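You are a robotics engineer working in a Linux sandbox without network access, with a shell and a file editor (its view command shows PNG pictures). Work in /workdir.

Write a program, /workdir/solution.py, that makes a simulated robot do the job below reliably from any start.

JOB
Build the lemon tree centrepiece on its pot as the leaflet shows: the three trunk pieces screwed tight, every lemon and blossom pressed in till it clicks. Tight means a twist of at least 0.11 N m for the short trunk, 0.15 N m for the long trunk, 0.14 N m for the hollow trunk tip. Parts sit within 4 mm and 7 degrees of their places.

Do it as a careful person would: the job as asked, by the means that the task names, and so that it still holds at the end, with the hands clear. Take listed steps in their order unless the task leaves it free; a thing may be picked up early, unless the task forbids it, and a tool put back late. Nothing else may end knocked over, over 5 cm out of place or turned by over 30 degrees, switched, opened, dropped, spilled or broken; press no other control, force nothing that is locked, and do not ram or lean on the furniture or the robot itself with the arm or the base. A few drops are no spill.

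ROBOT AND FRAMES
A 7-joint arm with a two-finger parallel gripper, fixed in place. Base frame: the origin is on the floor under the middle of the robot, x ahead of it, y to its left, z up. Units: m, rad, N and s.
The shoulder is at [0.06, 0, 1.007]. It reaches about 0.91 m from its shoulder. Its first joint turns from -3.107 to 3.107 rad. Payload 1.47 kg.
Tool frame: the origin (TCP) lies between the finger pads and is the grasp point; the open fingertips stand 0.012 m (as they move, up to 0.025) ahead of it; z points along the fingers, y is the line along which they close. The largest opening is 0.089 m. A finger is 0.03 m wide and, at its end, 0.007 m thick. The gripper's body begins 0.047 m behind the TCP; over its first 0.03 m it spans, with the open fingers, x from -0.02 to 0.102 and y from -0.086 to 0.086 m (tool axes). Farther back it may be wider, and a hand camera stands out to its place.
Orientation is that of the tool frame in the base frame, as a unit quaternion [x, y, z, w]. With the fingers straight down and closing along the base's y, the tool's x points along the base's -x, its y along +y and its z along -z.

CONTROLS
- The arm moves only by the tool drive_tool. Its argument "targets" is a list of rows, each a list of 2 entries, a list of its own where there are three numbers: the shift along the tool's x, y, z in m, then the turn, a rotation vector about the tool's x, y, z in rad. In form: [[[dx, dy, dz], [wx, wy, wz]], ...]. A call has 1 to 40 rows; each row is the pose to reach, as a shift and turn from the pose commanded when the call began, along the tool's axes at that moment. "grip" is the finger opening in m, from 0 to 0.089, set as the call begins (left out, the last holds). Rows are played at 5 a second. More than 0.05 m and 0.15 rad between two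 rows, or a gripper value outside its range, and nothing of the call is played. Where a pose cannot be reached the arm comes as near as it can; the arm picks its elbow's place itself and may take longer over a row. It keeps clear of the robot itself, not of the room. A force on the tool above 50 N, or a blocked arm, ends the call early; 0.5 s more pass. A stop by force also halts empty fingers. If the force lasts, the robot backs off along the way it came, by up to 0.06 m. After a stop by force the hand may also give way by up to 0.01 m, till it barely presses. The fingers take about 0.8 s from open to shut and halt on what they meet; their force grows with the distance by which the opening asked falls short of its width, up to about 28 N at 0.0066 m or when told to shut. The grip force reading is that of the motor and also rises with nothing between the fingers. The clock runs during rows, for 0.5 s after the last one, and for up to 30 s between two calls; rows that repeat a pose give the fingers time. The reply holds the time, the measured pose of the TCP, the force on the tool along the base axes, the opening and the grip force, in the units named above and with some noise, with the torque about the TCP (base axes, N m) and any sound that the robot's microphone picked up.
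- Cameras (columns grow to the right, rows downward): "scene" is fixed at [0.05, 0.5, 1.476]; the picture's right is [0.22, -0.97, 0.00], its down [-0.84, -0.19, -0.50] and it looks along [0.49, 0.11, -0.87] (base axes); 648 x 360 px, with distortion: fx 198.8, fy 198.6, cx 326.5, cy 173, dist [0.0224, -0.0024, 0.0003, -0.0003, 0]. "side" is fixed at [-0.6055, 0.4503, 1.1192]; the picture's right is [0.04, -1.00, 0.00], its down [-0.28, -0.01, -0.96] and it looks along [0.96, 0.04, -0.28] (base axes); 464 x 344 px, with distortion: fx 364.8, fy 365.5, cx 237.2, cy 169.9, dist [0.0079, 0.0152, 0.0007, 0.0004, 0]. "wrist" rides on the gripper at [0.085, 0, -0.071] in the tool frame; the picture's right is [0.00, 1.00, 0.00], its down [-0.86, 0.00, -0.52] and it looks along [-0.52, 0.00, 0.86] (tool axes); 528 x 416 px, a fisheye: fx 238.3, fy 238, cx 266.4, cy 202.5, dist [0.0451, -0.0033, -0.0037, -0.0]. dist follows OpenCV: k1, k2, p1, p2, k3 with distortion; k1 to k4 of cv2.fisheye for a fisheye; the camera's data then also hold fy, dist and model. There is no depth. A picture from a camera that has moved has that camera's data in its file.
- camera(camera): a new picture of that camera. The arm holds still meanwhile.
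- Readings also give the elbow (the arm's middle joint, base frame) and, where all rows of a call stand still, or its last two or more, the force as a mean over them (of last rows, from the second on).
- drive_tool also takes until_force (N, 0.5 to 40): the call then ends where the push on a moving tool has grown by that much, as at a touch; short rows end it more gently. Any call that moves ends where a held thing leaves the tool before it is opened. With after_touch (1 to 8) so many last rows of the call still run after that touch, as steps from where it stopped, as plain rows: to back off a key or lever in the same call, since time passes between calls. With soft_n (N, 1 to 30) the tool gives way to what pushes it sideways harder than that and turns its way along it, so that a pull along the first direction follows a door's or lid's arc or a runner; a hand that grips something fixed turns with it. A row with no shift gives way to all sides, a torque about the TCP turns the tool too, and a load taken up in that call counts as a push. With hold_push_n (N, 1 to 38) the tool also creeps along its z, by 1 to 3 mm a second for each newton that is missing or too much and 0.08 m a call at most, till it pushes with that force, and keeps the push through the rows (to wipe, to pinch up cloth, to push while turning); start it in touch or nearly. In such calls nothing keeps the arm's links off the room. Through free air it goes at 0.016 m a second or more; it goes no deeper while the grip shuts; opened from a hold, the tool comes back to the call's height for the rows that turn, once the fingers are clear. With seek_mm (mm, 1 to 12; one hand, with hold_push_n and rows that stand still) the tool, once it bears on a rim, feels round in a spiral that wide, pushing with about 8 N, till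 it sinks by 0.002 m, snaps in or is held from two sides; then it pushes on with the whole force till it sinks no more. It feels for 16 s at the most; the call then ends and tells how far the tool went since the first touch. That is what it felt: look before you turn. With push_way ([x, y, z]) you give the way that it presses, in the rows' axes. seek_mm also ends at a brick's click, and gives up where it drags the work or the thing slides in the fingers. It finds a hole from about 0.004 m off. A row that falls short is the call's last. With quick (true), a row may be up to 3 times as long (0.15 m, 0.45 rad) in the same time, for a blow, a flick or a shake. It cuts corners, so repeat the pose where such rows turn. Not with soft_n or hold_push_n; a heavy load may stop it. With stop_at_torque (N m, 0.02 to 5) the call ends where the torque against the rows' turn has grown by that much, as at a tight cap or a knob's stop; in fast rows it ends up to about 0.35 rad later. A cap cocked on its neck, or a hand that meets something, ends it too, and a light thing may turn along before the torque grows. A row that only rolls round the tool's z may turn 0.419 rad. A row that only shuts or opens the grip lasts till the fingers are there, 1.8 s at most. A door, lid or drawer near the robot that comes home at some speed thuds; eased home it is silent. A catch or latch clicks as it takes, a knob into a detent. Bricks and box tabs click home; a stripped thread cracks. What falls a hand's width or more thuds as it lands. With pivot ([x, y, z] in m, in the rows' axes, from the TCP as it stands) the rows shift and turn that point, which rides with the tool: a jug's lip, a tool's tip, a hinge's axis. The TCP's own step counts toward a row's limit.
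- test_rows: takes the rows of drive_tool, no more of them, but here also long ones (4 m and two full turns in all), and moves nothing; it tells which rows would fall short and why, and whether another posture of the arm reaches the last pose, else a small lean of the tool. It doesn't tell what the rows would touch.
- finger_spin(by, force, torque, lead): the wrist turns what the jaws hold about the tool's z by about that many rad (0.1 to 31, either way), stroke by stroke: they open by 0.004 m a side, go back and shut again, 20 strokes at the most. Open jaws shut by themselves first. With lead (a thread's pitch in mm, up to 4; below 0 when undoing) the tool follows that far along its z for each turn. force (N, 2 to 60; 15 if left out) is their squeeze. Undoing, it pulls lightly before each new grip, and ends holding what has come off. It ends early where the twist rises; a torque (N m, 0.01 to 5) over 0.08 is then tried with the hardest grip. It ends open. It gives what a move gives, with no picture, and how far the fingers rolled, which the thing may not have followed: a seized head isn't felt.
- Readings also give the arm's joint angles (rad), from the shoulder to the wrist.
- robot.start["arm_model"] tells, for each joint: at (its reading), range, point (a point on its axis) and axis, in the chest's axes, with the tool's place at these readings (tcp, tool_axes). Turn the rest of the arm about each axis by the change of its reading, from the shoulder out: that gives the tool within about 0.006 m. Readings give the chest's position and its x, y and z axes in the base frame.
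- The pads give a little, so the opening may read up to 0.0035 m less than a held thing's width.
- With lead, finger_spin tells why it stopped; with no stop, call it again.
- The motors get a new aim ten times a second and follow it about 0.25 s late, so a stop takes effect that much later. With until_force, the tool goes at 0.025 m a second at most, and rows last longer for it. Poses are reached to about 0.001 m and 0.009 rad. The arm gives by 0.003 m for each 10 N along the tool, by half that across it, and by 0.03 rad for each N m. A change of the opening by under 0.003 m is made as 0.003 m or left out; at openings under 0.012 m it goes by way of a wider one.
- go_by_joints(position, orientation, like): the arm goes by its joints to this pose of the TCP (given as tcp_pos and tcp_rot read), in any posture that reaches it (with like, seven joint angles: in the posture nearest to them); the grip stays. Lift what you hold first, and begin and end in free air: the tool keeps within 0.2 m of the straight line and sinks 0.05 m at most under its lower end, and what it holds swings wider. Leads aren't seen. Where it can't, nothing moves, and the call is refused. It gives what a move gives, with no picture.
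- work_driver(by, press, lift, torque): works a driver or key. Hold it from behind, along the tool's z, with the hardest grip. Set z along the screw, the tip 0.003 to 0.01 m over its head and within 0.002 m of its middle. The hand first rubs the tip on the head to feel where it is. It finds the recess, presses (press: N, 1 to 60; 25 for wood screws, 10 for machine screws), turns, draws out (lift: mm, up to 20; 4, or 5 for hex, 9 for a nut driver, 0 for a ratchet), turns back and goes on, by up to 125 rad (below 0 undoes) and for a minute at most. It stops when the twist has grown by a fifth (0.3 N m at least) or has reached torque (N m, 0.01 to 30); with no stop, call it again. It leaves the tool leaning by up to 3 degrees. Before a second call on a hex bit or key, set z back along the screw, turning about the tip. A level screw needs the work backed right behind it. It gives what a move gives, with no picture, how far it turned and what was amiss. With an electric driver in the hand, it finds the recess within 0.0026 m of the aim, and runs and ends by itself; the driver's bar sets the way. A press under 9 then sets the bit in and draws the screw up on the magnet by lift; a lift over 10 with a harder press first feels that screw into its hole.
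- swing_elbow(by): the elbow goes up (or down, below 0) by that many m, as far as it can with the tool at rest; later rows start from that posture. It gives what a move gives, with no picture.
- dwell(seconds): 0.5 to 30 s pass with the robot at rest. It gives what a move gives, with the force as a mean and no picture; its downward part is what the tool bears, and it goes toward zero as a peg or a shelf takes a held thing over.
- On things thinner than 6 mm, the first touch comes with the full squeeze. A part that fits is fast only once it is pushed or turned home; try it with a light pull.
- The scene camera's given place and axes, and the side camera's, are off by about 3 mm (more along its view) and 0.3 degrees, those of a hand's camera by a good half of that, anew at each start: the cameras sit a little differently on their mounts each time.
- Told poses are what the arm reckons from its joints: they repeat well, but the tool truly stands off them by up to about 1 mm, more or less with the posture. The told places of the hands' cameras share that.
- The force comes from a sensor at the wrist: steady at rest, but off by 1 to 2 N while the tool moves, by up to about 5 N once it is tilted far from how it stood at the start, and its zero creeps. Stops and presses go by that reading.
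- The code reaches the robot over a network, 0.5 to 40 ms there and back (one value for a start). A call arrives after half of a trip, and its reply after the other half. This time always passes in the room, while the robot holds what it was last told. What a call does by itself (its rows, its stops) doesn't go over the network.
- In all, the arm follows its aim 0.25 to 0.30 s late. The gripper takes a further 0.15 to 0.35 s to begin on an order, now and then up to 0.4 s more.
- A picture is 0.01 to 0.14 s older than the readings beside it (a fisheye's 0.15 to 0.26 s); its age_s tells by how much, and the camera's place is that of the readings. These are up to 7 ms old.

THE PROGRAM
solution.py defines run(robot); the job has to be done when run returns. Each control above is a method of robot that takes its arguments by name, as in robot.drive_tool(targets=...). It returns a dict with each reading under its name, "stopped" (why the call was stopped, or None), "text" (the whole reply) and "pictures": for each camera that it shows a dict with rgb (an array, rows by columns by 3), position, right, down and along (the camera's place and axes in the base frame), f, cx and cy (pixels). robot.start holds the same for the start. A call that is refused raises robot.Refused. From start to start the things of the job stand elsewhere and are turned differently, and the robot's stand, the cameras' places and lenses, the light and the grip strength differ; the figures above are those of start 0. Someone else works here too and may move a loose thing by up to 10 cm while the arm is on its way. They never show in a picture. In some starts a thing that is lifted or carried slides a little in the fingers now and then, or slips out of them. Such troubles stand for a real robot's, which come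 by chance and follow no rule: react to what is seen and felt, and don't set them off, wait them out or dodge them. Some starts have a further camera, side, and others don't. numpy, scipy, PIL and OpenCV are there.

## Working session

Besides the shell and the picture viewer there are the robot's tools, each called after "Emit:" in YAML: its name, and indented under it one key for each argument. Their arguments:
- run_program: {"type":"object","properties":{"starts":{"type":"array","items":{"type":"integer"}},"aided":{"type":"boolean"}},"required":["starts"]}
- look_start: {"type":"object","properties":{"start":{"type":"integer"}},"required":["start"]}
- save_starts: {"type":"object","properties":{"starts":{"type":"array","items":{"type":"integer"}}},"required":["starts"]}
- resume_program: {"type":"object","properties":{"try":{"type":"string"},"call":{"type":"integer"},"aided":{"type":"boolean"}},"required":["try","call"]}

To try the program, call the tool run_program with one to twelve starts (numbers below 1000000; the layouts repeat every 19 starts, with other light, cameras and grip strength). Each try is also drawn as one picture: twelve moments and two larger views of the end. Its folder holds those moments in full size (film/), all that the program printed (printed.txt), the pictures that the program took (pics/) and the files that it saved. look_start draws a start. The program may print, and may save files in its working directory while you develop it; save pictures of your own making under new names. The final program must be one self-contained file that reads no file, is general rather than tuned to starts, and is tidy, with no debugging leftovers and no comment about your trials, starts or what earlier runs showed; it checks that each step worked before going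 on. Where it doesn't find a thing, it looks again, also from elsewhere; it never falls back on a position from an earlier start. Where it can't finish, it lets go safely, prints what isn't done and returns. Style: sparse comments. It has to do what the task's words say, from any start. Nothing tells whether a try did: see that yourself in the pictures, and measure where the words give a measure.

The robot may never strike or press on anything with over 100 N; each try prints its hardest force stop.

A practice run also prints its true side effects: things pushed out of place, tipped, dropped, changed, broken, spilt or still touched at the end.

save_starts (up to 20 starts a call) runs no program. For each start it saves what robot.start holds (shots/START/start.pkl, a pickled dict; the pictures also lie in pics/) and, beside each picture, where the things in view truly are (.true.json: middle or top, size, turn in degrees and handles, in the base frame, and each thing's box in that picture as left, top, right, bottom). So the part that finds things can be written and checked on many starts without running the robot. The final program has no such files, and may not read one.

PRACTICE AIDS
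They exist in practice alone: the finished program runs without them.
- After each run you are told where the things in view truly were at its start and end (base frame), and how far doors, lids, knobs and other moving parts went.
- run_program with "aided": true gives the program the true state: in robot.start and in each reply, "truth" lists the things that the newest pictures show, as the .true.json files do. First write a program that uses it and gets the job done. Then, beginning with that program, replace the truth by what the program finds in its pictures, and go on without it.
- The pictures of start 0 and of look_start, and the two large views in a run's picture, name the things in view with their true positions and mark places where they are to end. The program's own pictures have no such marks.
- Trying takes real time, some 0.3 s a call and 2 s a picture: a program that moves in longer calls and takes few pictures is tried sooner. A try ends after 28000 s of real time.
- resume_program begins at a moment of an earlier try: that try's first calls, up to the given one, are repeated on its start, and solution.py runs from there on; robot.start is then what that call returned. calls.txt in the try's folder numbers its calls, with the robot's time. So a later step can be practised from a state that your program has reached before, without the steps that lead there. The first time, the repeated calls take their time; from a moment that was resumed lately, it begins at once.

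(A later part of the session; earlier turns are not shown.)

```bash
cd /workdir && cat src/i_build.py; cat build.sh devtail.py x_chaos.py 2>/dev/null
```

```text
# ---------------------------------------------------------------- building

TIGHT = {SHORT_TRUNK: 0.11, LONG_TRUNK: 0.15, TRUNK_TIP: 0.14}
GIVE = 0.00055
ATTEMPTS = 10


class Builder(Scene):
    def __init__(self, robot):
        super().__init__(robot)
        self.setbacks, self.origin = 0, None

    def foot(self):
        return self.hand.p + self.hand.R @ self.held.base

    # -- picking

    def free_spots(self, kind, cloud):
        pot = self.built[0].base
        return table_seats(kind, np.r_[cloud, np.linspace(pot, pot + 0.3 * level(heading(pot)), 60)], self.table)

    def plan(self, seats):
        """A part, a grip on it, and where to bring it: to these seats, or to a stopover."""
        kind = seats[0].kind
        if kind is SHORT_TRUNK or kind is LONG_TRUNK:
            for part in (p for p in self.loose if p.kind not in KIT[:3] and p.upright):
                cloud = self.cloud(part)
                if gets_shut_in(cloud, part, self.built[0]):
                    if leg := first_leg(cloud, part, seats, self.free_spots(part.kind, cloud), ("stand",)):
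                        return part, *leg
        parts = sorted((p for p in self.loose if p.kind is kind), key=lambda p: apart(p.base, SHOULDER))
        parts = sorted(parts[len(seats) - 1::-1] + parts[len(seats):], key=lambda p: p.upright)
        for detours, part in product(((), ("lay",), ("stand",), ("lay", "stand")), parts):
            cloud = self.cloud(part)
            if leg := first_leg(cloud, part, seats, self.free_spots(kind, cloud), detours):
                note("detours", detours)  # DEV
                return part, *leg
        raise Trouble(f"no {kind.name} can be reached" if parts else f"no {kind.name} was found")

    def pick(self, part, held, wary):
        hand, kind, guess, views = self.hand, part.kind, copy(part), []
        lean = 0.0 if part.upright else 0.06
        spread = [0.004, 0.004, 0.002, lean, lean, 2 * lean + 0.05 * bool(kind.period)]

        def look_again():
            view = hand.look()
            if not views and wary:
                self.check_neighbours(view, part)
            views.append(view.past(self.in_front(view, part)))
            self.measure(part, views[-1:], spread)
            found = self.measure(guess, views, spread)
            part.base, part.turn = found.base, found.turn if part.upright else resting(found.axis)

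        hand.grip(opening(held))
        p, R = tool_pose(part, held)
        overhead = -(R @ LENS) * [1, 1, 0]
        self.travel(*[(p + rise * UP + share * overhead, R) for rise in (0.1, 0.15, 0.07) for share in (0.75, 0.35, 0)])
        look_again()
        p, R = tool_pose(part, held)
        above = max(0.035, part.points[:, 2].max() + 0.012 - (p + 0.025 * R[:, 2])[2])
        self.travel((p + above * UP, R), (p + 0.7 * above * UP, R))
        look_again()
        middle = held.at(kind.grip_height)
        hand.steer(middle, part.at(kind.grip_height) + (hand.p - p)[2] * UP, 0.001)
        hand.steer(middle, part.at(kind.grip_height), 0.0006)
        look_again()
        hand.steer(middle, part.at(kind.grip_height))
        self.held, self.setbacks, self.origin = part.seen_from(hand.p, hand.R), 0, part
        self.loose.remove(part)
        hand.grip(0)
        self.check_hold()
        hand.slide(0.035 * UP, 0.012)
        self.look_in_hand()

    # -- placing

    def bear_down(self, zero, force, floor, step=0.002):
        """Lowers the held part until it bears with this force, clicks or reaches the floor; gives way sideways."""
        hand, clicks = self.hand, self.hand.clicks
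        for _ in range(40):
            load = hand.force - zero
            if load[2] >= force or self.foot()[2] <= floor or hand.clicks > clicks:
                break
            aside = 0.0002 * (load - np.clip(load, -0.7, 0.7)) * [1, 1, 0]
            down = min(step, GIVE * (force - load[2]) + 0.0004) if load[2] > 1 else step
            if hand.shift(aside - down * UP, rest=2):
                raise Trouble("the hand was stopped as it pushed")
        return hand.force[2] - zero[2]

    def unload(self, zero):
        for _ in range(4):
            load = self.hand.force - zero
            if np.linalg.norm(load) < 1.5:
                return
            self.hand.shift(load * [0.0002, 0.0002, 0.85 * GIVE], step=0.004, rest=2)

    def approach(self, seat, spin):
        """Brings the held part just over its seat, measuring both on the way."""
        views = []
        for stops in (((0.04, 0.3), (0.04, 0), (0.07, 0), (0.1, 0)), ((0.015, 0),), ((0.015, 0),)):
            p, R = tool_pose(spun(seat.place, spin), self.held)
            if len(views) == 2 and np.linalg.norm(rotvec(R @ self.hand.R.T)) < 0.025:
                return
            overhead = -(R @ LENS) * [1, 1, 0]
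            self.travel(*[(p + (seat.entry + rise) * UP + share * overhead, R) for rise, share in stops])
            views.append(self.look_in_hand())
            if seat.entry and seat.kind not in WREATHS and unit(views[-1].eye - seat.place.at(seat.entry))[2] > 0.45:
                self.measure_tree(seat.bearer, views)

    def feel_in(self, seat):
        """Tries the likeliest spots with light touches until the held part enters; returns the force at rest."""
        hand, aim = self.hand, seat.place.base + seat.entry * UP
        ticks = np.arange(-0.003, 0.0031, 0.0001)
        spots = aim + np.stack(np.meshgrid(ticks, ticks, [0.0]), -1).reshape(-1, 3)
        odds = np.exp(-0.5 * (apart(spots, aim) / 0.0008) ** 2) + 0.01 * np.exp(-apart(spots, aim) / 0.001)
        rim, rise = aim[2], 0.003
        for touch in range(16 + 12 * self.setbacks):
            hand.steer(self.held.base, np.r_[spots[odds.argmax(), :2], rim + rise])
            zero = hand.force
            self.bear_down(zero, 1.5, rim - 0.004, 0.0015)
            self.check_hold()
            foot, load = self.foot(), hand.force - zero
            note("peck", touch, mm(foot - aim), load)  # DEV
            if foot[2] < rim - 0.0033:
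                return zero
            rim, rise = (foot[2] if touch == 0 else max(rim, foot[2])), 0.0012
            odds *= 1 - 0.97 * np.exp(-(apart(spots, foot) / 0.00055) ** 4)
            # A chamfer pushes toward the hole.
            odds *= np.exp(unit((spots - foot)[:, :2]) @ load[:2] / max(load[2], 1.5))
            hand.slide(0.003 * UP)
        raise Trouble(f"the {seat.kind.name} does not go in")

    def let_go(self, zero):
        self.unload(zero)
        width, self.held = max(self.hand.width, self.held.kind.width), None
        self.hand.grip(width + RELEASE_GAP)

    def put_down(self, spots=None):
        """Sets the held part on a free spot of the table or, failing that, back where it was."""
        hand, kind, cloud = self.hand, self.held.kind, self.cloud()
        room, seat, spin = landing(cloud, self.held, spots or self.free_spots(kind, cloud))
        if room <= 0 or self.setbacks > 2 or (is_askew(self.held) and not spots):
            seat, spin = Seat(kind, self.origin, np.zeros(3), 0.0, self.origin.turn), 0
        part, width = spun(seat.place, spin), opening(self.held)
        self.approach(seat, spin)
        hand.steer(self.held.base, part.base + 0.005 * UP, 0.002)
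        zero = hand.force
        self.bear_down(zero, 1.5, part.base[2] - 0.012, 0.0015)
        part.base = np.r_[self.foot()[:2], part.base[2]]
        self.loose.append(part)
        self.let_go(zero)
        hand.grip(width)
        hand.slide(0.06 * UP, 0.012)

    def place(self, seats):
        """Puts the held part into one of these seats and returns that; puts it down if this grip will not do."""
        hand, kind = self.hand, self.held.kind
        room, seat, spin = landing(self.cloud(), self.held, seats)
        if room <= 0 or is_askew(self.held) or kind is not seat.kind:
            return self.put_down()
        self.approach(seat, spin)
        clicks, floor = hand.clicks, seat.place.base[2]
        zero = self.feel_in(seat)
        if kind in WREATHS:
            hand.shift((floor + 0.004 - self.foot()[2]) * UP, step=0.0015, rest=2, until_force=3)
        load = self.bear_down(zero, 4, floor - 0.006) if hand.clicks == clicks else 4
        note("down", mm(self.foot() - seat.place.base), load)  # DEV
        self.check_hold()
        if load < 2 or self.foot()[2] > floor + 0.009:
            raise Trouble(f"the {kind.name} does not come to its seat")
        if kind not in TRUNKS + WREATHS and hand.clicks == clicks:
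            self.bear_down(zero, 26, floor - 0.006)
            note("pressed", mm(self.foot() - seat.place.base), hand.force - zero, hand.clicks - clicks)  # DEV
        part = Part(kind, seat.place.base, hand.R @ self.held.turn if kind.period else np.eye(3))
        part.fast = kind in WREATHS or (kind not in TRUNKS and hand.clicks > clicks)
        self.built.append(part)
        if kind in TRUNKS:
            self.unload(zero)
            part.base = np.r_[self.foot()[:2], floor]
        self.let_go(zero)
        return seat

    # -- fastening

    def come_over(self, part, grips, width, height):
        """Brings the upright hand to a height over its freest grip on a part that is built in; returns that grip."""
        cloud = self.cloud(part)
        held = max(grips, key=lambda held: ease(cloud, part, held, width, (0, 0.025, 0.06)))
        p, R = tool_pose(part, held)
        self.hand.slide(0.05 * UP, 0.012)
        self.hand.grip(width)
        self.travel((p + height * UP, R))
        return held

    def screw_tight(self, part):
        hand, kind = self.hand, part.kind
        upright = grip_on(part, orientation(0), kind.grip_depth)
        offset = hand.p + hand.R @ upright.base - part.base
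        if between(hand.R[:, 2], -UP) > 0.03 or np.abs(offset - THREAD * UP).max() > 0.004:
            self.come_over(part, [spun(upright, spin) for spin in SPINS], kind.width + PICK_GAP, 0.06)
        hand.steer(upright.base, part.base + THREAD * UP, 0.0005)
        R = rot(max(hand.joints[6] - 2.0, 0) * UP) @ hand.R
        left = 2 * np.pi * THREAD / PITCH + 9
        while left > 0.5:
            stopped = hand.call("finger_spin", by=min(left, 31.0), force=15.0, torque=0.12, lead=1000 * PITCH)
            left -= np.inf if stopped else max(hand.reading["fingers rolled"], 3)
        # The thread turns on stiffly for a few degrees; it is home once a fresh grip meets a high twist at once.
        for _ in range(3):
            hand.go(hand.p, R, rest=1)
            zero, twists = hand.twist, []
            hand.grip(0)
            while len(twists) < 12 and max(twists, default=0) < 0.27:
                hand.shift(np.zeros(3), turn=-0.03 * UP, rest=2)
                twists.append(hand.twist - zero)
            note("twists", np.round(twists, 2))  # DEV
            hand.grip(kind.width + RELEASE_GAP)
            if max(twists[:3]) > 0.2 and max(twists) > 0.23:
                return
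        if max(twists) < TIGHT[kind] + 0.03:
            raise Trouble(f"the {kind.name} does not come tight")

    def press_home(self, part):
        """Presses on a part's top with the shut fingers until it clicks."""
        hand, top = self.hand, max(shape.points[:, 2].max() for shape in part.kind.shapes)
        turn = orientation(0).T
        under = Part(part.kind, (fingertip(0) + top) * UP, turn)
        held = self.come_over(part, [spun(under, spin) for spin in SPINS], 0.0, 0.035)
        self.held, clicks = held, hand.clicks
        try:
            hand.steer(held.base, part.base + 0.009 * UP, 0.001)
            zero = hand.force
            self.bear_down(zero, 34, part.base[2] - 0.008)
            note("topped", mm(self.foot() - part.base), hand.force - zero, hand.clicks - clicks)  # DEV
            self.unload(zero)
        finally:
            self.held = None
        if hand.clicks == clicks:
            raise Trouble(f"the {part.kind.name} does not click")

    def fasten(self, part):
        if not part.fast:
            (self.screw_tight if part.kind in TRUNKS else self.press_home)(part)
            part.fast = True
        self.hand.slide(0.06 * UP, 0.012)

    def inspect(self):
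        """Measures the tree's two topmost trunk pieces or wreaths anew."""
        views = self.look_at_tree()
        for part in [p for p in self.built if p.kind in TRUNKS + WREATHS][-2:]:
            if part.kind in WREATHS or part is self.built[-1]:
                self.measure_tree(part, views)

    # -- the job

    def recover(self):
        """Backs off after a setback and, unless it tries once more with what it holds, takes stock again."""
        hand = self.hand
        self.setbacks += 1
        if self.held is not None:
            hand.call("dwell", seconds=1.0)
            if self.is_empty():
                self.held = None
        if hand.p[2] < 1.05:
            hand.shift(0.04 * UP, step=0.012)
        if self.held is not None and self.setbacks > 1:
            self.put_down()
        if self.held is None:
            self.survey()

    def mount(self, seats):
        """Builds one part into one of these seats, and strikes that seat off."""
        seat, trouble = None, None
        for attempt in range(ATTEMPTS):
            try:
                if trouble:
                    trouble = None
                    self.recover()
                if seat is None:
                    if self.held is None:
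                        part, held, goal = self.plan(seats)
                        self.pick(part, held, wary=attempt == 0)
                        if goal is not seats:
                            self.put_down(goal)
                    if self.held is not None:
                        seat = self.place(seats)
                    if seat is None and not self.loose[-1].upright:
                        self.survey()
                if seat is not None:
                    self.fasten(self.built[-1])
                    if seat.kind in TRUNKS + WREATHS:
                        self.inspect()
                    seats.remove(seat)
                    return self.built[-1]
            except Trouble as error:
                trouble = error
                print("Setback:", trouble)
        raise trouble or Trouble(f"no grip brings the {seats[0].kind.name} to its seat")

    def fill(self, seats):
        return [self.mount(seats) for _ in range(len(seats))][-1]

    def build(self):
        self.calibrate_on(self.find_pot())
        self.survey()
        pot = self.built[0]
        short = self.fill([Seat(SHORT_TRUNK, pot, 0.07 * UP, 0.016)])
        large = self.fill([Seat(LARGE_WREATH, short, 0.032 * UP, STUD, rot(self.front * UP))])
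        long = self.fill([Seat(LONG_TRUNK, large, HUB * UP, 0.016)])
        self.fill(socket_seats(LEMON, large, LOWER_SOCKETS))
        self.fill(socket_seats(BLOSSOM, large, BLOSSOM_SOCKETS))
        facing = self.front + np.pi + wrap(bearing(large.turn[:, 0]) - self.front, np.pi / 2)
        small = self.fill([Seat(SMALL_WREATH, long, 0.06 * UP, STUD, rot(facing * UP))])
        tip = self.fill([Seat(TRUNK_TIP, small, HUB * UP, 0.016)])
        self.fill(socket_seats(LEMON, small, UPPER_SOCKETS))
        self.fill([Seat(LEAFY_LEMON, tip, (0.046 - SOCKET) * UP, SOCKET)])

    def withdraw(self):
        """Puts down what is still held and takes the hand clear."""
        hand = self.hand
        if self.held is not None:
            self.put_down()
        if hand.p[2] < 1.15:
            hand.slide(0.05 * UP, 0.012)
        hand.grip(WIDEST)
        if self.built:
            ahead = heading(self.built[0].base)
            self.travel(*[self.outlook(ahead + turn, 0.38, 1.2, 0) for turn in (0.8, -0.8)])


def run(robot):
    builder = Builder(robot)
    for step in builder.build, builder.withdraw:
        try:
            step()
        except Trouble as trouble:
            print("Stopped:", trouble)
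    undone = [p.kind for p in builder.built[1:] if not p.fast] + builder.missing()
    print("Not done: " + ", ".join(kind.name for kind in undone) if undone else "The lemon tree is built.")
#!/bin/bash
# build.sh final | build.sh dev [extra files]
cd /workdir
if [ "$1" = final ]; then cat src/[a-z]_*.py | grep -v '  # DEV$' > solution.py; else shift; cat src/[a-z]_*.py "$@" devtail.py > solution.py; fi
python3 -c "import ast;ast.parse(open('solution.py').read())" && wc -l solution.py


# ================= dev harness
import pickle, traceback, time
np.set_printoptions(precision=4, suppress=True, linewidth=220)
_log = open("log.txt", "w"); _meta = []; _state = {"n": 0, "truth": None}
def note(*a): _log.write("#%d " % _state["n"] + " ".join(map(str, a)) + "\n"); _log.flush()
def mm(v): return np.round(np.asarray(v) * 1e3, 1)
_print = print
def print(*a): note("PRINT", *a); _print(*a)
_KNOWN = ('time_s','tcp_pos','tcp_rot','force','ft_torque','width','grasp_force','joint angles','elbow','chest position','chest axes',"joints allow a turn about the tool's z of",'mean force','stopped')
class Spy:
    def __init__(s, robot): s.r = robot; s.start = robot.start; s.Refused = robot.Refused
    def __getattr__(s, name):
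        def call(**k):
            try: r = getattr(s.r, name)(**k)
            except s.Refused as e: note("   REFUSED", name, e); raise
            _state["n"] += 1
            if name == "camera": _state["truth"] = r.get("truth"); return r
            if name != "test_rows":
                extra = [l[:130] for l in r["text"].split("\n") if l.split(":")[0] not in _KNOWN]
                opts = {a: b for a, b in k.items() if a not in ("targets", "position", "orientation", "like", "seconds")}
                if name != "dwell" or extra:
                    note("  >", name[:5], *opts.values(), "t%.0f" % r["time_s"], mm(r["tcp_pos"]), "M" if "mean force" in r else "F", np.round(r.get("mean force", r["force"]), 1), "Tz", r["ft_torque"][2], "w", r["width"], (r["stopped"] or "")[:70], extra or "")
            return r
        return call
_look = Hand.look
def _spy_look(self, *a, **k):
    v = _look(self, *a, **k); v.n = _state["n"]; v.truth = _state["truth"]
    _meta.append((v.n, self.p, self.R, self.width, self.mount.copy(), self.tint, v.truth)); return v
Hand.look = _spy_look
_run = run
def run(robot):
    t0 = time.time()
    try: _run(Spy(robot))
    except BaseException: note(traceback.format_exc()); raise
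    finally: pickle.dump(_meta, open("meta.pkl", "wb")); note("END real %.0f s" % (time.time() - t0))
_NAME = {LEMON:'lemon pick',BLOSSOM:'blossom pick',SHORT_TRUNK:'short trunk',LONG_TRUNK:'long trunk',TRUNK_TIP:'hollow trunk tip',LARGE_WREATH:'large leaf wreath',SMALL_WREATH:'small leaf wreath'}
_MID = {LEMON:.037,BLOSSOM:.0255,SHORT_TRUNK:.039,LONG_TRUNK:.053,TRUNK_TIP:.023,LARGE_WREATH:.015,SMALL_WREATH:.015}
def versus(part, view):
    T = [t for t in (getattr(view, "truth", None) or []) if t["name"] == _NAME.get(part.kind)]
    if not T: return ""
    c = part.at(_MID[part.kind]); t = min(T, key=lambda t: np.linalg.norm(c - t["centre"]))
    return "| true-me %s tilt %s/%.1f" % (mm(t["centre"] - c), t.get("tilt"), np.degrees(between(part.axis, UP)))

# resume support: DONE parts are taken as built (from truth), MOUNT/TINT known
def resume_with(count, mount, tint, pot_xy, first=None):
    global _run
    def go(robot):
        robot.start["pictures"] = robot.camera(camera="wrist")["pictures"]
        b = Builder(robot); b.hand.mount = np.array(mount); b.hand.tint = np.array(tint)
        T = robot.camera(camera="scene")["truth"] + robot.camera(camera="wrist")["truth"]
        c = np.r_[pot_xy, TABLE]
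        yaw = lambda name: rot(np.radians([t["yaw"] for t in T if t["name"] == name][0]) * UP)
        stack = [Part(POT, c)]
        for i, kind in enumerate([SHORT_TRUNK, LARGE_WREATH, LONG_TRUNK] + [LEMON] * 4 + [BLOSSOM] * 4 + [SMALL_WREATH, TRUNK_TIP] + [LEMON] * 3):
            if i >= count: break
            if kind is SHORT_TRUNK: p = Part(kind, c + .07 * UP)
            elif kind is LARGE_WREATH: p = big = Part(kind, c + .102 * UP, yaw("large leaf wreath"))
            elif kind is LONG_TRUNK: p = Part(kind, c + .132 * UP)
            elif kind is SMALL_WREATH: p = sm = Part(kind, c + .192 * UP, yaw("small leaf wreath"))
            elif kind is TRUNK_TIP: p = Part(kind, c + .222 * UP)
            elif i < 7: p = Part(kind, big.base + big.turn @ LOWER_SOCKETS[i - 3] - SOCKET * UP)
            elif i < 11: p = Part(kind, big.base + big.turn @ BLOSSOM_SOCKETS[i - 7] - SOCKET * UP)
            else: p = Part(kind, sm.base + sm.turn @ UPPER_SOCKETS[i - 13] - SOCKET * UP)
            p.fast = True; stack.append(p)
        b.built = list(stack); todo = stack[1:]
        b.find_pot = lambda: None; b.calibrate_on = lambda pot: None
        mount0 = b.mount
        def fake(seats):
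            if todo:
                p = todo.pop(0); seats.remove(min(seats, key=lambda s: apart(s.place.base, p.base))); return p
            return mount0(seats)
        b.mount = fake
        if first: first(b)
        try: b.build()
        except Trouble as t: print("Not done:", t)
    _run = go


# dev: topples a few parts first, and goes on past a lemon or blossom that fails
_survey, _mount = Builder.survey, Builder.mount
def _chaos_survey(b):
    first = b.table is None
    _survey(b)
    rng = np.random.default_rng(int(b.hand.robot.start["pictures"]["wrist"]["rgb"].sum()))
    if not first or rng.random() > CHAOS: return
    hand = b.hand
    for kind in (BLOSSOM, LEMON, [BLOSSOM, LEAFY_LEMON, LEMON][rng.integers(3)]):
        try:
            parts = [p for p in b.loose if p.kind is kind]; part = parts[rng.integers(len(parts))]
            cloud = b.cloud(part); held = best_grip(cloud, part, table_seats(kind, cloud, b.table))
            if held is None: continue
            note("CHAOS", kind.name, part.base)
            b.pick(part, held, False)
            way = unit((np.r_[b.table.mean(0), 0] - hand.p) * [1, 1, 0] + rng.normal(size=3) * [.1, .1, 0])
            hand.shift(-.015 * UP, turn=.25 * np.cross(UP, way), step=.01)
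            hand.grip(kind.width + .03); b.held = None
            hand.call("dwell", seconds=2.); hand.slide(.06 * UP)
        except Trouble as t:
            print("Setback", t); b.held = None; hand.grip(.08); hand.slide(.05 * UP)
    note("CHAOS over"); _survey(b)
def _chaos_mount(b, seats):
    try: return _mount(b, seats)
    except Trouble as t:
        if seats[0].kind in TRUNKS + WREATHS: raise
        print("SKIPPED", seats.pop().kind.name, t)
        if b.held is not None: b.held = None; b.hand.grip(.08)
Builder.survey, Builder.mount = _chaos_survey, _chaos_mount
CHAOS = 0.6
ATTEMPTS = 6
```

```bash
cd /workdir && cat /tmp/a.py; cat hv.py mkheld.py ed.py dv.py; cat st.py sh.sh; diff <(cat /tmp/src024/g_build.py) src/g_build.py; diff /tmp/src024/c_kit.py src/c_kit.py
```

```text
from hv import *
import dv
H=pickle.load(open('/tmp/held2.pkl','rb'))
class S(Scene):
    def __init__(s): pass
    def check_hold(s): pass
E={}
for c in H:
    K=KINDS[c['kind']]
    if K in TRUNKS: continue
    b=S(); b.held=h0=Part(K,*c['held']); N=[]; dv.note=lambda *a:N.append(a); dv.mm=mm; dv.versus=lambda *a:''; s=''
    for l in c['looks'][:3]:
        class Hd: look=staticmethod(lambda:mk(l))
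        b.hand=Hd; b.look_in_hand()
        s+=' f%.0f%s %s %s'%(N[-3][1],' SLID' if N[-1][1] else '',N[-1 if N[-1][1] else -2][4],mm(b.held.base-h0.base)[:2])
    if c['true'] is not None: E.setdefault(K.name,[]).append(np.r_[(c['olds'][-1]-c['true'])[:2],(b.held.base-c['true'])[:2]])
    if K is BLOSSOM or c['tilt']>.1 or 'SLID' in s or c['pecks']>5: print(c['run'][-2:],c['n0'],c['kind'][:5],c['tilt'],s,'true',None if c['true'] is None else mm(c['true']-h0.base)[:2],'p',c['pecks'])
for k,e in E.items(): print(k,mm(np.median(e,0)),mm(np.std(e,0)))
from dv import *
H=pickle.load(open('/tmp/held.pkl','rb'))
def mk(l):
    n,f,p,R,w,mount,tint,tr=l
    pic=json.load(open(f[:-4]+'.json')); pic['rgb']=cv2.imread(f)[...,::-1]
    v=View(pic,p,R,w,mount,tint); v.n=n; v.truth=tr; v.width=w; return v
def ttilt(l,name):
    T=[t for t in (l[7] or []) if name in t['name']]
    if not T: return None
    t=min(T,key=lambda t:np.linalg.norm(l[2]-t['centre'])); return t if np.linalg.norm(l[2]-t['centre'])<.05 else None
mm=lambda v:np.round(np.asarray(v)*1e3,1)
"""Collects the in-hand looks of all runs: (kind, run, n0, tilt, held at pick, [(view...)], offset found by pecking)."""
from dv import *
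import re,sys
out=[]
for d in sorted(sum((glob.glob('runs/'+a+'*') for a in sys.argv[1:]),[])):
    meta=pickle.load(open(d+'/meta.pkl','rb')); M={m[0]:m for m in meta}
    files=sorted(glob.glob(d+'/pics/*_wrist.png'),key=lambda f:int(os.path.basename(f).split('_')[0]))[-len(meta):]
    F=dict(zip([m[0] for m in meta],files)); cur=None
    for l in open(d+'/log.txt'):
        n,_,l=l.partition(' ')
        if not n.startswith('#'): continue
        n=int(n[1:])
        if l.startswith('plan'):
            m=re.match(r'plan (.*?) \[(.*?)\].*tilt (\S+) entry (\S+)',l)
            if not m: continue
            cur=dict(kind=m.group(1),run=d,n0=n,tilt=float(m.group(3)),looks=[],pecks=0,foot=None); out.append(cur)
        elif cur is None: continue
        elif l.startswith('measure') and not cur['looks']:
            cur['base']=np.array(l.split('[')[3].split(']')[0].split(),float); cur['lastR']=M[n][2]; cur['ptilt']=l.split('/')[-1].strip()
        elif l.startswith('  > drive 0.0') and not cur['looks']:
            cur['grip']=np.array(l.split('[')[1].split(']')[0].split(),float)/1e3
        elif l.startswith('held True'):
            cur['looks'].append((n,F[n],M[n][1],M[n][2],M[n][3],meta[-1][4],meta[-1][5],M[n][6]))
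        elif l.startswith('measure') and cur['looks'] and cur['foot'] is None: cur['bearer']=l
        elif l.startswith('peck'): cur['pecks']+=1
        elif l.startswith('  > drive') and cur['foot'] is None and cur['pecks']: cur['p']=np.array(l.split('[')[1].split(']')[0].split(),float)/1e3
        elif l.startswith('down') and cur['foot'] is None: cur['foot']=np.array(l[6:l.index(']')].split(),float)/1e3
out=[c for c in out if c['looks']]
pickle.dump(out,open('/tmp/held.pkl','wb')); print(len(out))
def sub(f,a,b,n=1):
    f='/workdir/src/'+f if not f.startswith('/') else f
    s=open(f).read(); assert s.count(a)>=1,(f,a); open(f,'w').write(s.replace(a,b,n))
def cut(f,a,b,new):
    f='/workdir/src/'+f if not f.startswith('/') else f
    s=open(f).read(); i=s.index(a); j=s.index(b,i) if b else len(s); open(f,'w').write(s[:i]+new+s[j:])
import glob,pickle
note=print
exec(''.join(open(f).read() for f in sorted(glob.glob('/workdir/src/[a-z]_*.py'))))
np.set_printoptions(precision=4,suppress=True,linewidth=200)
from vw import sheet
from truth import truth
M0=np.r_[LENS,rotvec(np.array([[0,1,0],[-SIGHT[2],0,SIGHT[0]],SIGHT]).T)]
def load(path,mount=M0,tint=None):
    L=pickle.load(open(path,'rb'))
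    V=[View(l[1],np.array(l[2]),Rotation.from_quat(l[3]).as_matrix(),l[4],mount,TABLE_TINT) for l in L]
    if tint is None:
        c=table_colour(V[:3],TABLE_TINT,[.16,.12,.08,.05,.03]); tint=c/c[0]
    for v,l in zip(V,L): v.classify(tint); v.tag=l[0]; v.truth=l[5] if len(l)>5 else None
    return V,tint
def paint(v):
    o=np.zeros_like(v.rgb)
    for k,c in (('yellow',(0,255,255)),('green',(0,200,0)),('white',(255,255,255)),('brown',(0,0,255)),('table',(110,80,60))): o+=v.maps[k][...,None]/255.*c
    o=np.clip(o,0,255); o[~v.usable]*=.3; return o.astype(np.uint8)
def bgr(v,g=.7): return (255*(v.rgb[...,::-1]/255)**g).astype(np.uint8).copy()
def tri(vs,px):
    A=np.zeros((3,3));b=np.zeros(3)
    for v,p in zip(vs,px):
        d=v.ray(np.array(p,float)); M=np.eye(3)-np.outer(d,d); A+=M; b+=M@v.eye
    X=np.linalg.solve(A,b); return X,[(v.project(X)-p).round(1) for v,p in zip(vs,px)]
def draw(v,parts,h=70,sc=3,c=None):
    if c is None: c=v.project(parts[0].at(parts[0].kind.height/2))
    x,y=np.clip(c,h,[528-h,416-h]).astype(int); im=cv2.resize(bgr(v)[y-h:y+h,x-h:x+h],None,fx=sc,fy=sc,interpolation=cv2.INTER_CUBIC)
    for p in parts:
        P,N,E,W=trace(p,v,2)
        for q,e,w in zip(v.project(p.base+P@p.turn.T),E,W):
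            f=lambda q:tuple((((q-[x-h,y-h]+.5)*sc-.5)*16).round().astype(int).tolist())
            cv2.circle(im,f(q),14,(255,0,0) if w>.4 else (0,0,255),-1,cv2.LINE_AA,4)
    return im
import json,os
def loadrun(d,only=None):
    if not os.path.isdir(d): d=glob.glob('/workdir/runs/*'+d)[-1]
    meta=pickle.load(open(d+'/meta.pkl','rb'))
    files=sorted(glob.glob(d+'/pics/*_wrist.png'),key=lambda f:int(os.path.basename(f).split('_')[0]))[-len(meta):]
    F=dict(zip([m[0] for m in meta],files)); V={}
    for n,p,R,w,mount,tint,tr in meta:
        if only is not None and not only[0]<=n<=only[1]: continue
        pic=json.load(open(F[n][:-4]+'.json')); pic['rgb']=cv2.imread(F[n])[...,::-1]
        v=View(pic,p,R,w,meta[-1][4],meta[-1][5]); v.n=n; v.truth=tr; v.width=w; V[n]=v
    return V

KINDS={k.name:k for k in KIT+[POT]} 
def found(d,n):
    import re
    if not os.path.isdir(d): d=glob.glob('/workdir/runs/*'+d)[-1]
    out=[]
    for l in open(d+'/log.txt'):
        m=re.match(r'#(\d+) found (.*) \[(.*?)\] ',l)
        if m and int(m.group(1))==n: out.append(Part(KINDS[m.group(2)],np.array(m.group(3).split(),float)))
    return out
"""One line per part: grip, pecks, final offset, setbacks."""
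import sys,re,glob
for d in sorted(sum((glob.glob('/workdir/runs/'+a+'*') for a in sys.argv[1:]),[])):
    out=[]; pecks=0
    for l in open(d+'/log.txt'):
        n,_,l=l.partition(' ')
        if l.startswith('plan'): m=re.match(r'plan (.*?) \[.*tilt (\S+) entry (\S+)',l); last=m
        elif l.startswith('peck'): pecks+=1
        elif l.startswith('held True') and prev.startswith('held False'): out.append('slid')
        elif l.startswith('detours'): out.append('\n  %s %s t%s%s'%(n,last.group(1),last.group(2),'' if '()' in l else l[7:].strip()))
        elif l.startswith('down'): out.append('p%d %s'%(pecks,re.sub(' +',' ',l[5:l.index(']')+1]))); pecks=0
        elif l.startswith('pressed'): out.append('F%.0f c%s'%(float(l.split('[')[2].split(']')[0].split()[2]),l.split()[-1]))
        elif l.startswith('topped'): out.append('TOPPED c'+l.split()[-1])
        elif l.startswith('twists'): t=[float(x) for x in l[8:-2].split()]; out.append('tw%d:%.2f'%(len(t),max(t)))
        elif l.startswith('PRINT'): out.append('%s!%s%s'%(n,l[6:].replace('Setback: ','').replace('the ','').strip()[:32],' p%d'%pecks if pecks else '')); pecks=0
        prev=l
    s=' '.join(out).replace('t-0.00','').replace('t0.00','').replace('[ ','[').replace(' ]',']')
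    print(d[-7:],s if len(sys.argv)>2 and 0 else s.replace('\n  ','| '))
#!/bin/bash
# sh.sh run from to [all]
awk -v a=$2 -v b=$3 '{n=substr($1,2)+0} n>=a && n<=b' runs/$1/log.txt | if [ -z "$4" ]; then grep -v '   >\|found'; else cat; fi | sed -E 's/ +/ /g; s/\[ /[/g; s/ \]/]/g' | cut -c1-${W:-175}
180,182c180,186
<         firm = fit(guess, [close], [0.0003, 0.0003, 0.0003, 0.004, 0.006, 0.01], view.tool, reaches=(3, 2, 2))
<         slid = fit(guess, [close], [0.002, 0.0005, 0.004, 0.005, 0.05, 0.01], view.tool, reaches=(12, 7, 4, 2.5, 2))
<         found = slid if slid.match > firm.match + 0.08 else firm
---
>         points, _, _, weights = trace(guess, close, 5)
>         # A small roll shows only where the part's foot stands out from what lies behind it.
>         roll = 0.03 if weights[points[:, 2] < STEM].sum() > 6 else 0.004
>         firm = fit(guess, [close], [0.0004, 0.0004, 0.0004, roll, roll / 3, roll], view.tool, reaches=(5, 3, 2, 2))
>         slid = fit(guess, [close], [0.002, 0.0005, 0.004, roll, 0.04, 0.02], view.tool, reaches=(12, 7, 4, 2.5, 2))
>         found = slid if slid.match > max(firm.match + 0.08, 0.35) else firm
>         note("foot", weights[points[:, 2] < STEM].sum())  # DEV
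53c53,54
<         self.middle = self.body.points[:, 2].mean()
---
>         radii, heights = np.array(self.body.profile).T
>         self.middle = np.average(heights, weights=radii ** 2)
117,118c118,119
<     return Kind(name, shapes + [Shape("brown", hub)], [rod(radius, 0, DECK), hub], 0.031, 0.025, 0.006,
<                 2 * np.pi / len(yellow))
---
>     shapes += [Shape("brown", hub), Shape("dark", [(0.0043, HUB)])] + [Shape("dark", [(0.0043, 0)], s) for s in yellow]
>     return Kind(name, shapes, [rod(radius, 0, DECK), hub], 0.031, 0.025, 0.006, 2 * np.pi / len(yellow))
122,124c123,127
<     slope = np.linspace(-1.4, 1.4, 21)
<     body, stem = list(zip(0.0235 * np.cos(slope) ** 0.94, 0.044 + 0.029 * np.sin(slope))), rod(0.00425, 0, 0.016)
<     return Kind(name, [Shape("yellow", body), Shape("green", stem)], [body, stem] + leaves, 0.047, 0.044, grip_depth,
---
>     slope = np.linspace(-1.4, 0.98, 18)
>     body = list(zip(0.0235 * np.cos(slope) ** 0.94, 0.044 + 0.029 * np.sin(slope))) + [(0.002, 0.0775)]
>     stem = rod(0.00425, 0, 0.016)
>     peel = Shape("yellow", body)
>     return Kind(name, [peel, Shape("green", stem, cover=peel)], [body, stem] + leaves, 0.047, 0.044, grip_depth,
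128c131
< LOWER_SOCKETS, BLOSSOM_SOCKETS, UPPER_SOCKETS = sockets(0.063, 4), sockets(0.07, 4, np.pi / 4), sockets(0.0445, 3)
---
> LOWER_SOCKETS, BLOSSOM_SOCKETS, UPPER_SOCKETS = sockets(0.063, 4), sockets(0.07, 4, np.pi / 4), sockets(0.044, 3)
198c201,202
<         return Part(guess.kind, guess.base + frame @ x[:3], rot(frame @ x[3:6]) @ guess.turn)
---
>         turn = rot(frame @ x[3:6]) @ guess.turn
>         return Part(guess.kind, guess.base + frame @ x[:3] + guess.kind.grip_height * (guess.axis - turn[:, 2]), turn)
```

```bash
cd /workdir && cat mock.py ev.py; nproc; free -g
```

```text
"""Kinematic stand-in for the robot: tests planning and control flow without pictures."""
import sys,time,re,builtins
builtins.mm=lambda v:np.round(np.asarray(v)*1e3,1); builtins.versus=lambda *a:''
import dv
from dv import *
G=dv.__dict__
class Robot:
    class Refused(Exception): pass
    def __init__(s):
        s.p=np.array([.52,-.05,1.03]); s.R=orientation(0); s.w=.0888; s.F=0; s.tz=0; s.n=0; s.q=posture(s.p,s.R); s.looks=0
        s.start=s.read(); s.start['pictures']={'wrist':dict(right=s.R[:,1],down=s.R[:,0],along=-s.R[:,2],position=s.p)}
    def read(s,text='',stopped=None,**k):
        s.n+=1; q=posture(s.p,s.R); s.q=s.q if q is None else q
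        return {'tcp_pos':s.p.copy(),'tcp_rot':Rotation.from_matrix(s.R).as_quat(),'width':s.w,'force':[0,0,s.F],'ft_torque':[0,0,s.tz],'joint angles':s.q,'text':text,'stopped':stopped,**k}
    def go_by_joints(s,position,orientation,like): s.p=np.array(position); s.R=Rotation.from_quat(orientation).as_matrix(); s.F=0; return s.read()
    def dwell(s,seconds): return s.read()
    def finger_spin(s,**k): s.p[2]-=.005; return s.read(stopped='x',**{'fingers rolled':25})
    def drive_tool(s,targets,grip=None,**k):
        d,w=map(np.array,targets[-1]); s.p=s.p+s.R@d; s.R=s.R@rot(w); text=''
        s.tz=.3 if abs(w[2])>.02 and s.w<.001 else 0
        if grip is not None: s.w=grip if grip>0 or B.held is None else B.held.kind.width
        s.F=0
        if B.held is not None and s.floor is not None:
            s.F=max(0,(s.floor-(s.p+s.R@B.held.base)[2])*1800)
            if s.F>8 and B.held.kind not in TRUNKS+WREATHS: text='heard: snap'
        return s.read(text)
    floor=None
def trial(scene,verbose=False):
    global B
    pot,leaf,front,table,trays,parts=scene
    robot=Robot(); B=Builder(robot); log=[]
    G['note']=lambda *a: log.append(' '.join(map(str,a))) if a[0]=='plan' else None
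    def look(): robot.looks+=1; return V()
    class V:
        def __init__(s): s.tcp,s.tool,s.eye,s.round_fingers=robot.p,robot.R,robot.p,None
        def past(s,a): return s
        limited_to=past
    B.hand.look=look; G['fit']=lambda g,*a,**k:Part(g.kind,g.base,g.turn,.8); G['is_gone']=lambda *a:False
    B.find_pot=lambda:None; B.calibrate_on=lambda p:None; B.survey=lambda:None
    B.built=[Part(POT,pot)]; B.front=front; B.table=table; B.fixed=np.r_[leaflet_points(leaf,front),fence_points(table),trays]; B.loose=[copy(p) for p in parts]
    ap=B.approach
    def approach(seat,spin): robot.floor=None; ap(seat,spin); robot.floor=seat.place.base[2]+THREAD*(seat.kind in TRUNKS and seat.entry>0)
    B.approach=approach; lg=B.let_go
    def let_go(z): lg(z); robot.floor=None
    B.let_go=let_go; t=time.time()
    try: B.build(); res='ok'
    except Trouble as e: res='FAIL %s at %d'%(e,len(B.built))
    short=' '.join('%s%s/%s%s'%(l.split()[1][:2],*re.search(r'score (\S+) tilt (\S+)',l).groups(),'*' if l.endswith('entry 0.0') else '') for l in log)
    print(res,'calls',robot.n,'looks',robot.looks,'%.0fs'%(time.time()-t),short if verbose or res!='ok' else re.findall(r'\S+\*',short),flush=True)
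def scene_of(run,rng=(40,66)):
    d=glob.glob('/workdir/runs/*'+run)[-1]; f='/tmp/scene_%s.pkl'%os.path.basename(d)
    if not os.path.exists(f):
        G['note']=lambda *a:None
        pot=np.array(re.search(r'mount .*\] \[(.*)\]',open(d+'/log.txt').read()).group(1).split(),float)
        import ev; vs=ev.scene(d,ev.surveys(d)[0])[0]; ch=Chart([v.past([Part(POT,pot)]) for v in vs],pot,.72,.003); T=ch.table_top()
        leaf,front=Chart(vs,pot,.7,.005).leaflet(heading(pot))
        pickle.dump((pot,leaf,front,T,ch.trays(ch.within(T)),[(p.kind.name,p.base,p.turn) for p in identify(ch,ch.within(T),KIT)]),open(f,'wb'))
    s=pickle.load(open(f,'rb')); return (*s[:5],[Part(KINDS[n],b,t) for n,b,t in s[5]])
if __name__=='__main__':
    for run,sc in [(r,scene_of(r)) for r in sys.argv[1:]]: print(run,end=' '); trial(sc,True)
"""Checks identify() on the surveys of earlier runs against the truth."""
import sys,re,time,builtins
import dv
from dv import *
G=dv.__dict__; G['note']=lambda *a:None; builtins.mm=lambda v:np.round(np.asarray(v)*1e3,1)
NAME={LEMON:'lemon pick',LEAFY_LEMON:'lemon pick',BLOSSOM:'blossom pick',SHORT_TRUNK:'short trunk',LONG_TRUNK:'long trunk',TRUNK_TIP:'hollow trunk tip',LARGE_WREATH:'large leaf wreath',SMALL_WREATH:'small leaf wreath'}
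KIND={v:k for k,v in NAME.items() if k is not LEAFY_LEMON}
MID={LEMON:.037,LEAFY_LEMON:.037,BLOSSOM:.0255,SHORT_TRUNK:.039,LONG_TRUNK:.053,TRUNK_TIP:.023,LARGE_WREATH:.015,SMALL_WREATH:.015}
def surveys(d):
    return [int(n) for n in re.findall(r'#(\d+) tree',open(d+'/log.txt').read())]
def scene(d,n):
    meta=pickle.load(open(d+'/meta.pkl','rb')); ns=surveys(d); prev=max([m for m in ns if m<n],default=0)
    ms=[]
    for m in reversed([m for m in meta if prev<m[0]<=n]):
        if m[1][2]<1.04 or len(ms)==(9 if prev==0 else 13): break
        ms.append(m[0])
    V=list(loadrun(d,(min(ms),n)).values())
    pot=np.array(re.search(r'mount .*\] \[(.*)\]',open(d+'/log.txt').read()).group(1).split(),float)
    T={}
    for v in V:
        for t in v.truth or []:
            if t['centre'][2]>.7: T[t['name'],tuple(np.round(t['centre'],2))]=t
    T=[t for i,t in enumerate(T.values()) if all(np.linalg.norm(np.subtract(t['centre'],u['centre']))>.008 for u in list(T.values())[:i])]
    built=[Part(POT,pot)]; loose=[]
    for t in T:
        k=KIND[t['name']]; c=np.array(t['centre'])
        if apart(c,pot)<.08 and c[2]>.82 and t['tilt']<10: built.append(Part(k,c-MID[k]*UP,rot(np.radians(t['yaw'])*UP)))
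        else: loose.append(t)
    return V,built,loose
def nearest(p,T):
    c=p.at(MID[p.kind]); U=[t for t in T if t['name']==NAME[p.kind]]
    if not U: return None,1
    t=min(U,key=lambda t:np.linalg.norm(c-t['centre'])); return t,np.linalg.norm(c-t['centre'])
def chart_of(V,built):
    ch=Chart([v.past(built) for v in V],built[0].base,.72,.003); return ch,ch.within(ch.table_top())&~ch.within(leaflet_points(*Chart(V,built[0].base,.7,.005).leaflet(heading(built[0].base))))
def check(d,n):
    V,built,T=scene(d,n); t0=time.time(); ch,area=chart_of(V,built); wanted=list(KIT)
    for p in built[1:]: wanted.remove(p.kind)
    F=identify(ch,area,wanted); out=[]; used=[]
    for p in F:
        t,e=nearest(p,T); tilt=np.degrees(between(p.axis,UP)); ok=e<.009 and abs(tilt-t['tilt'])<25
        if ok: used.append(t)
        if p.kind is LEAFY_LEMON: 
            if ok: out.append('LEAFY?')
        elif not ok: out.append('FALSE %s %s %.2f e%.0f'%(p.kind.name,'up' if p.upright else 'ly',p.match,e*1e3))
        elif not p.upright: out.append('%s~%.2f/%.0f'%(p.kind.name[:7],p.match,e*1e3))
    out+=['MISS %s t%d %s'%(t['name'],t['tilt'],t['centre']) for t in T if t not in used]
    if not any(p.kind is LEAFY_LEMON for p in F) and LEAFY_LEMON in wanted: out.append('MISS leafy')
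    print(os.path.basename(d),n,len(V),'%.0fs'%(time.time()-t0),'; '.join(out),flush=True)
if __name__=='__main__':
    for a in sys.argv[1:]:
        pat,_,which=a.partition(':')
        for d in sorted(glob.glob('/workdir/runs/'+pat+'*')):
            ns=surveys(d)
            for n in ([ns[int(i)] for i in which.split(',') if int(i)<len(ns)] if which else ns): check(d,n)
2
               total        used        free      shared  buff/cache   available
Mem:               3           0           3           0           0           3
Swap:              0           0           0
```

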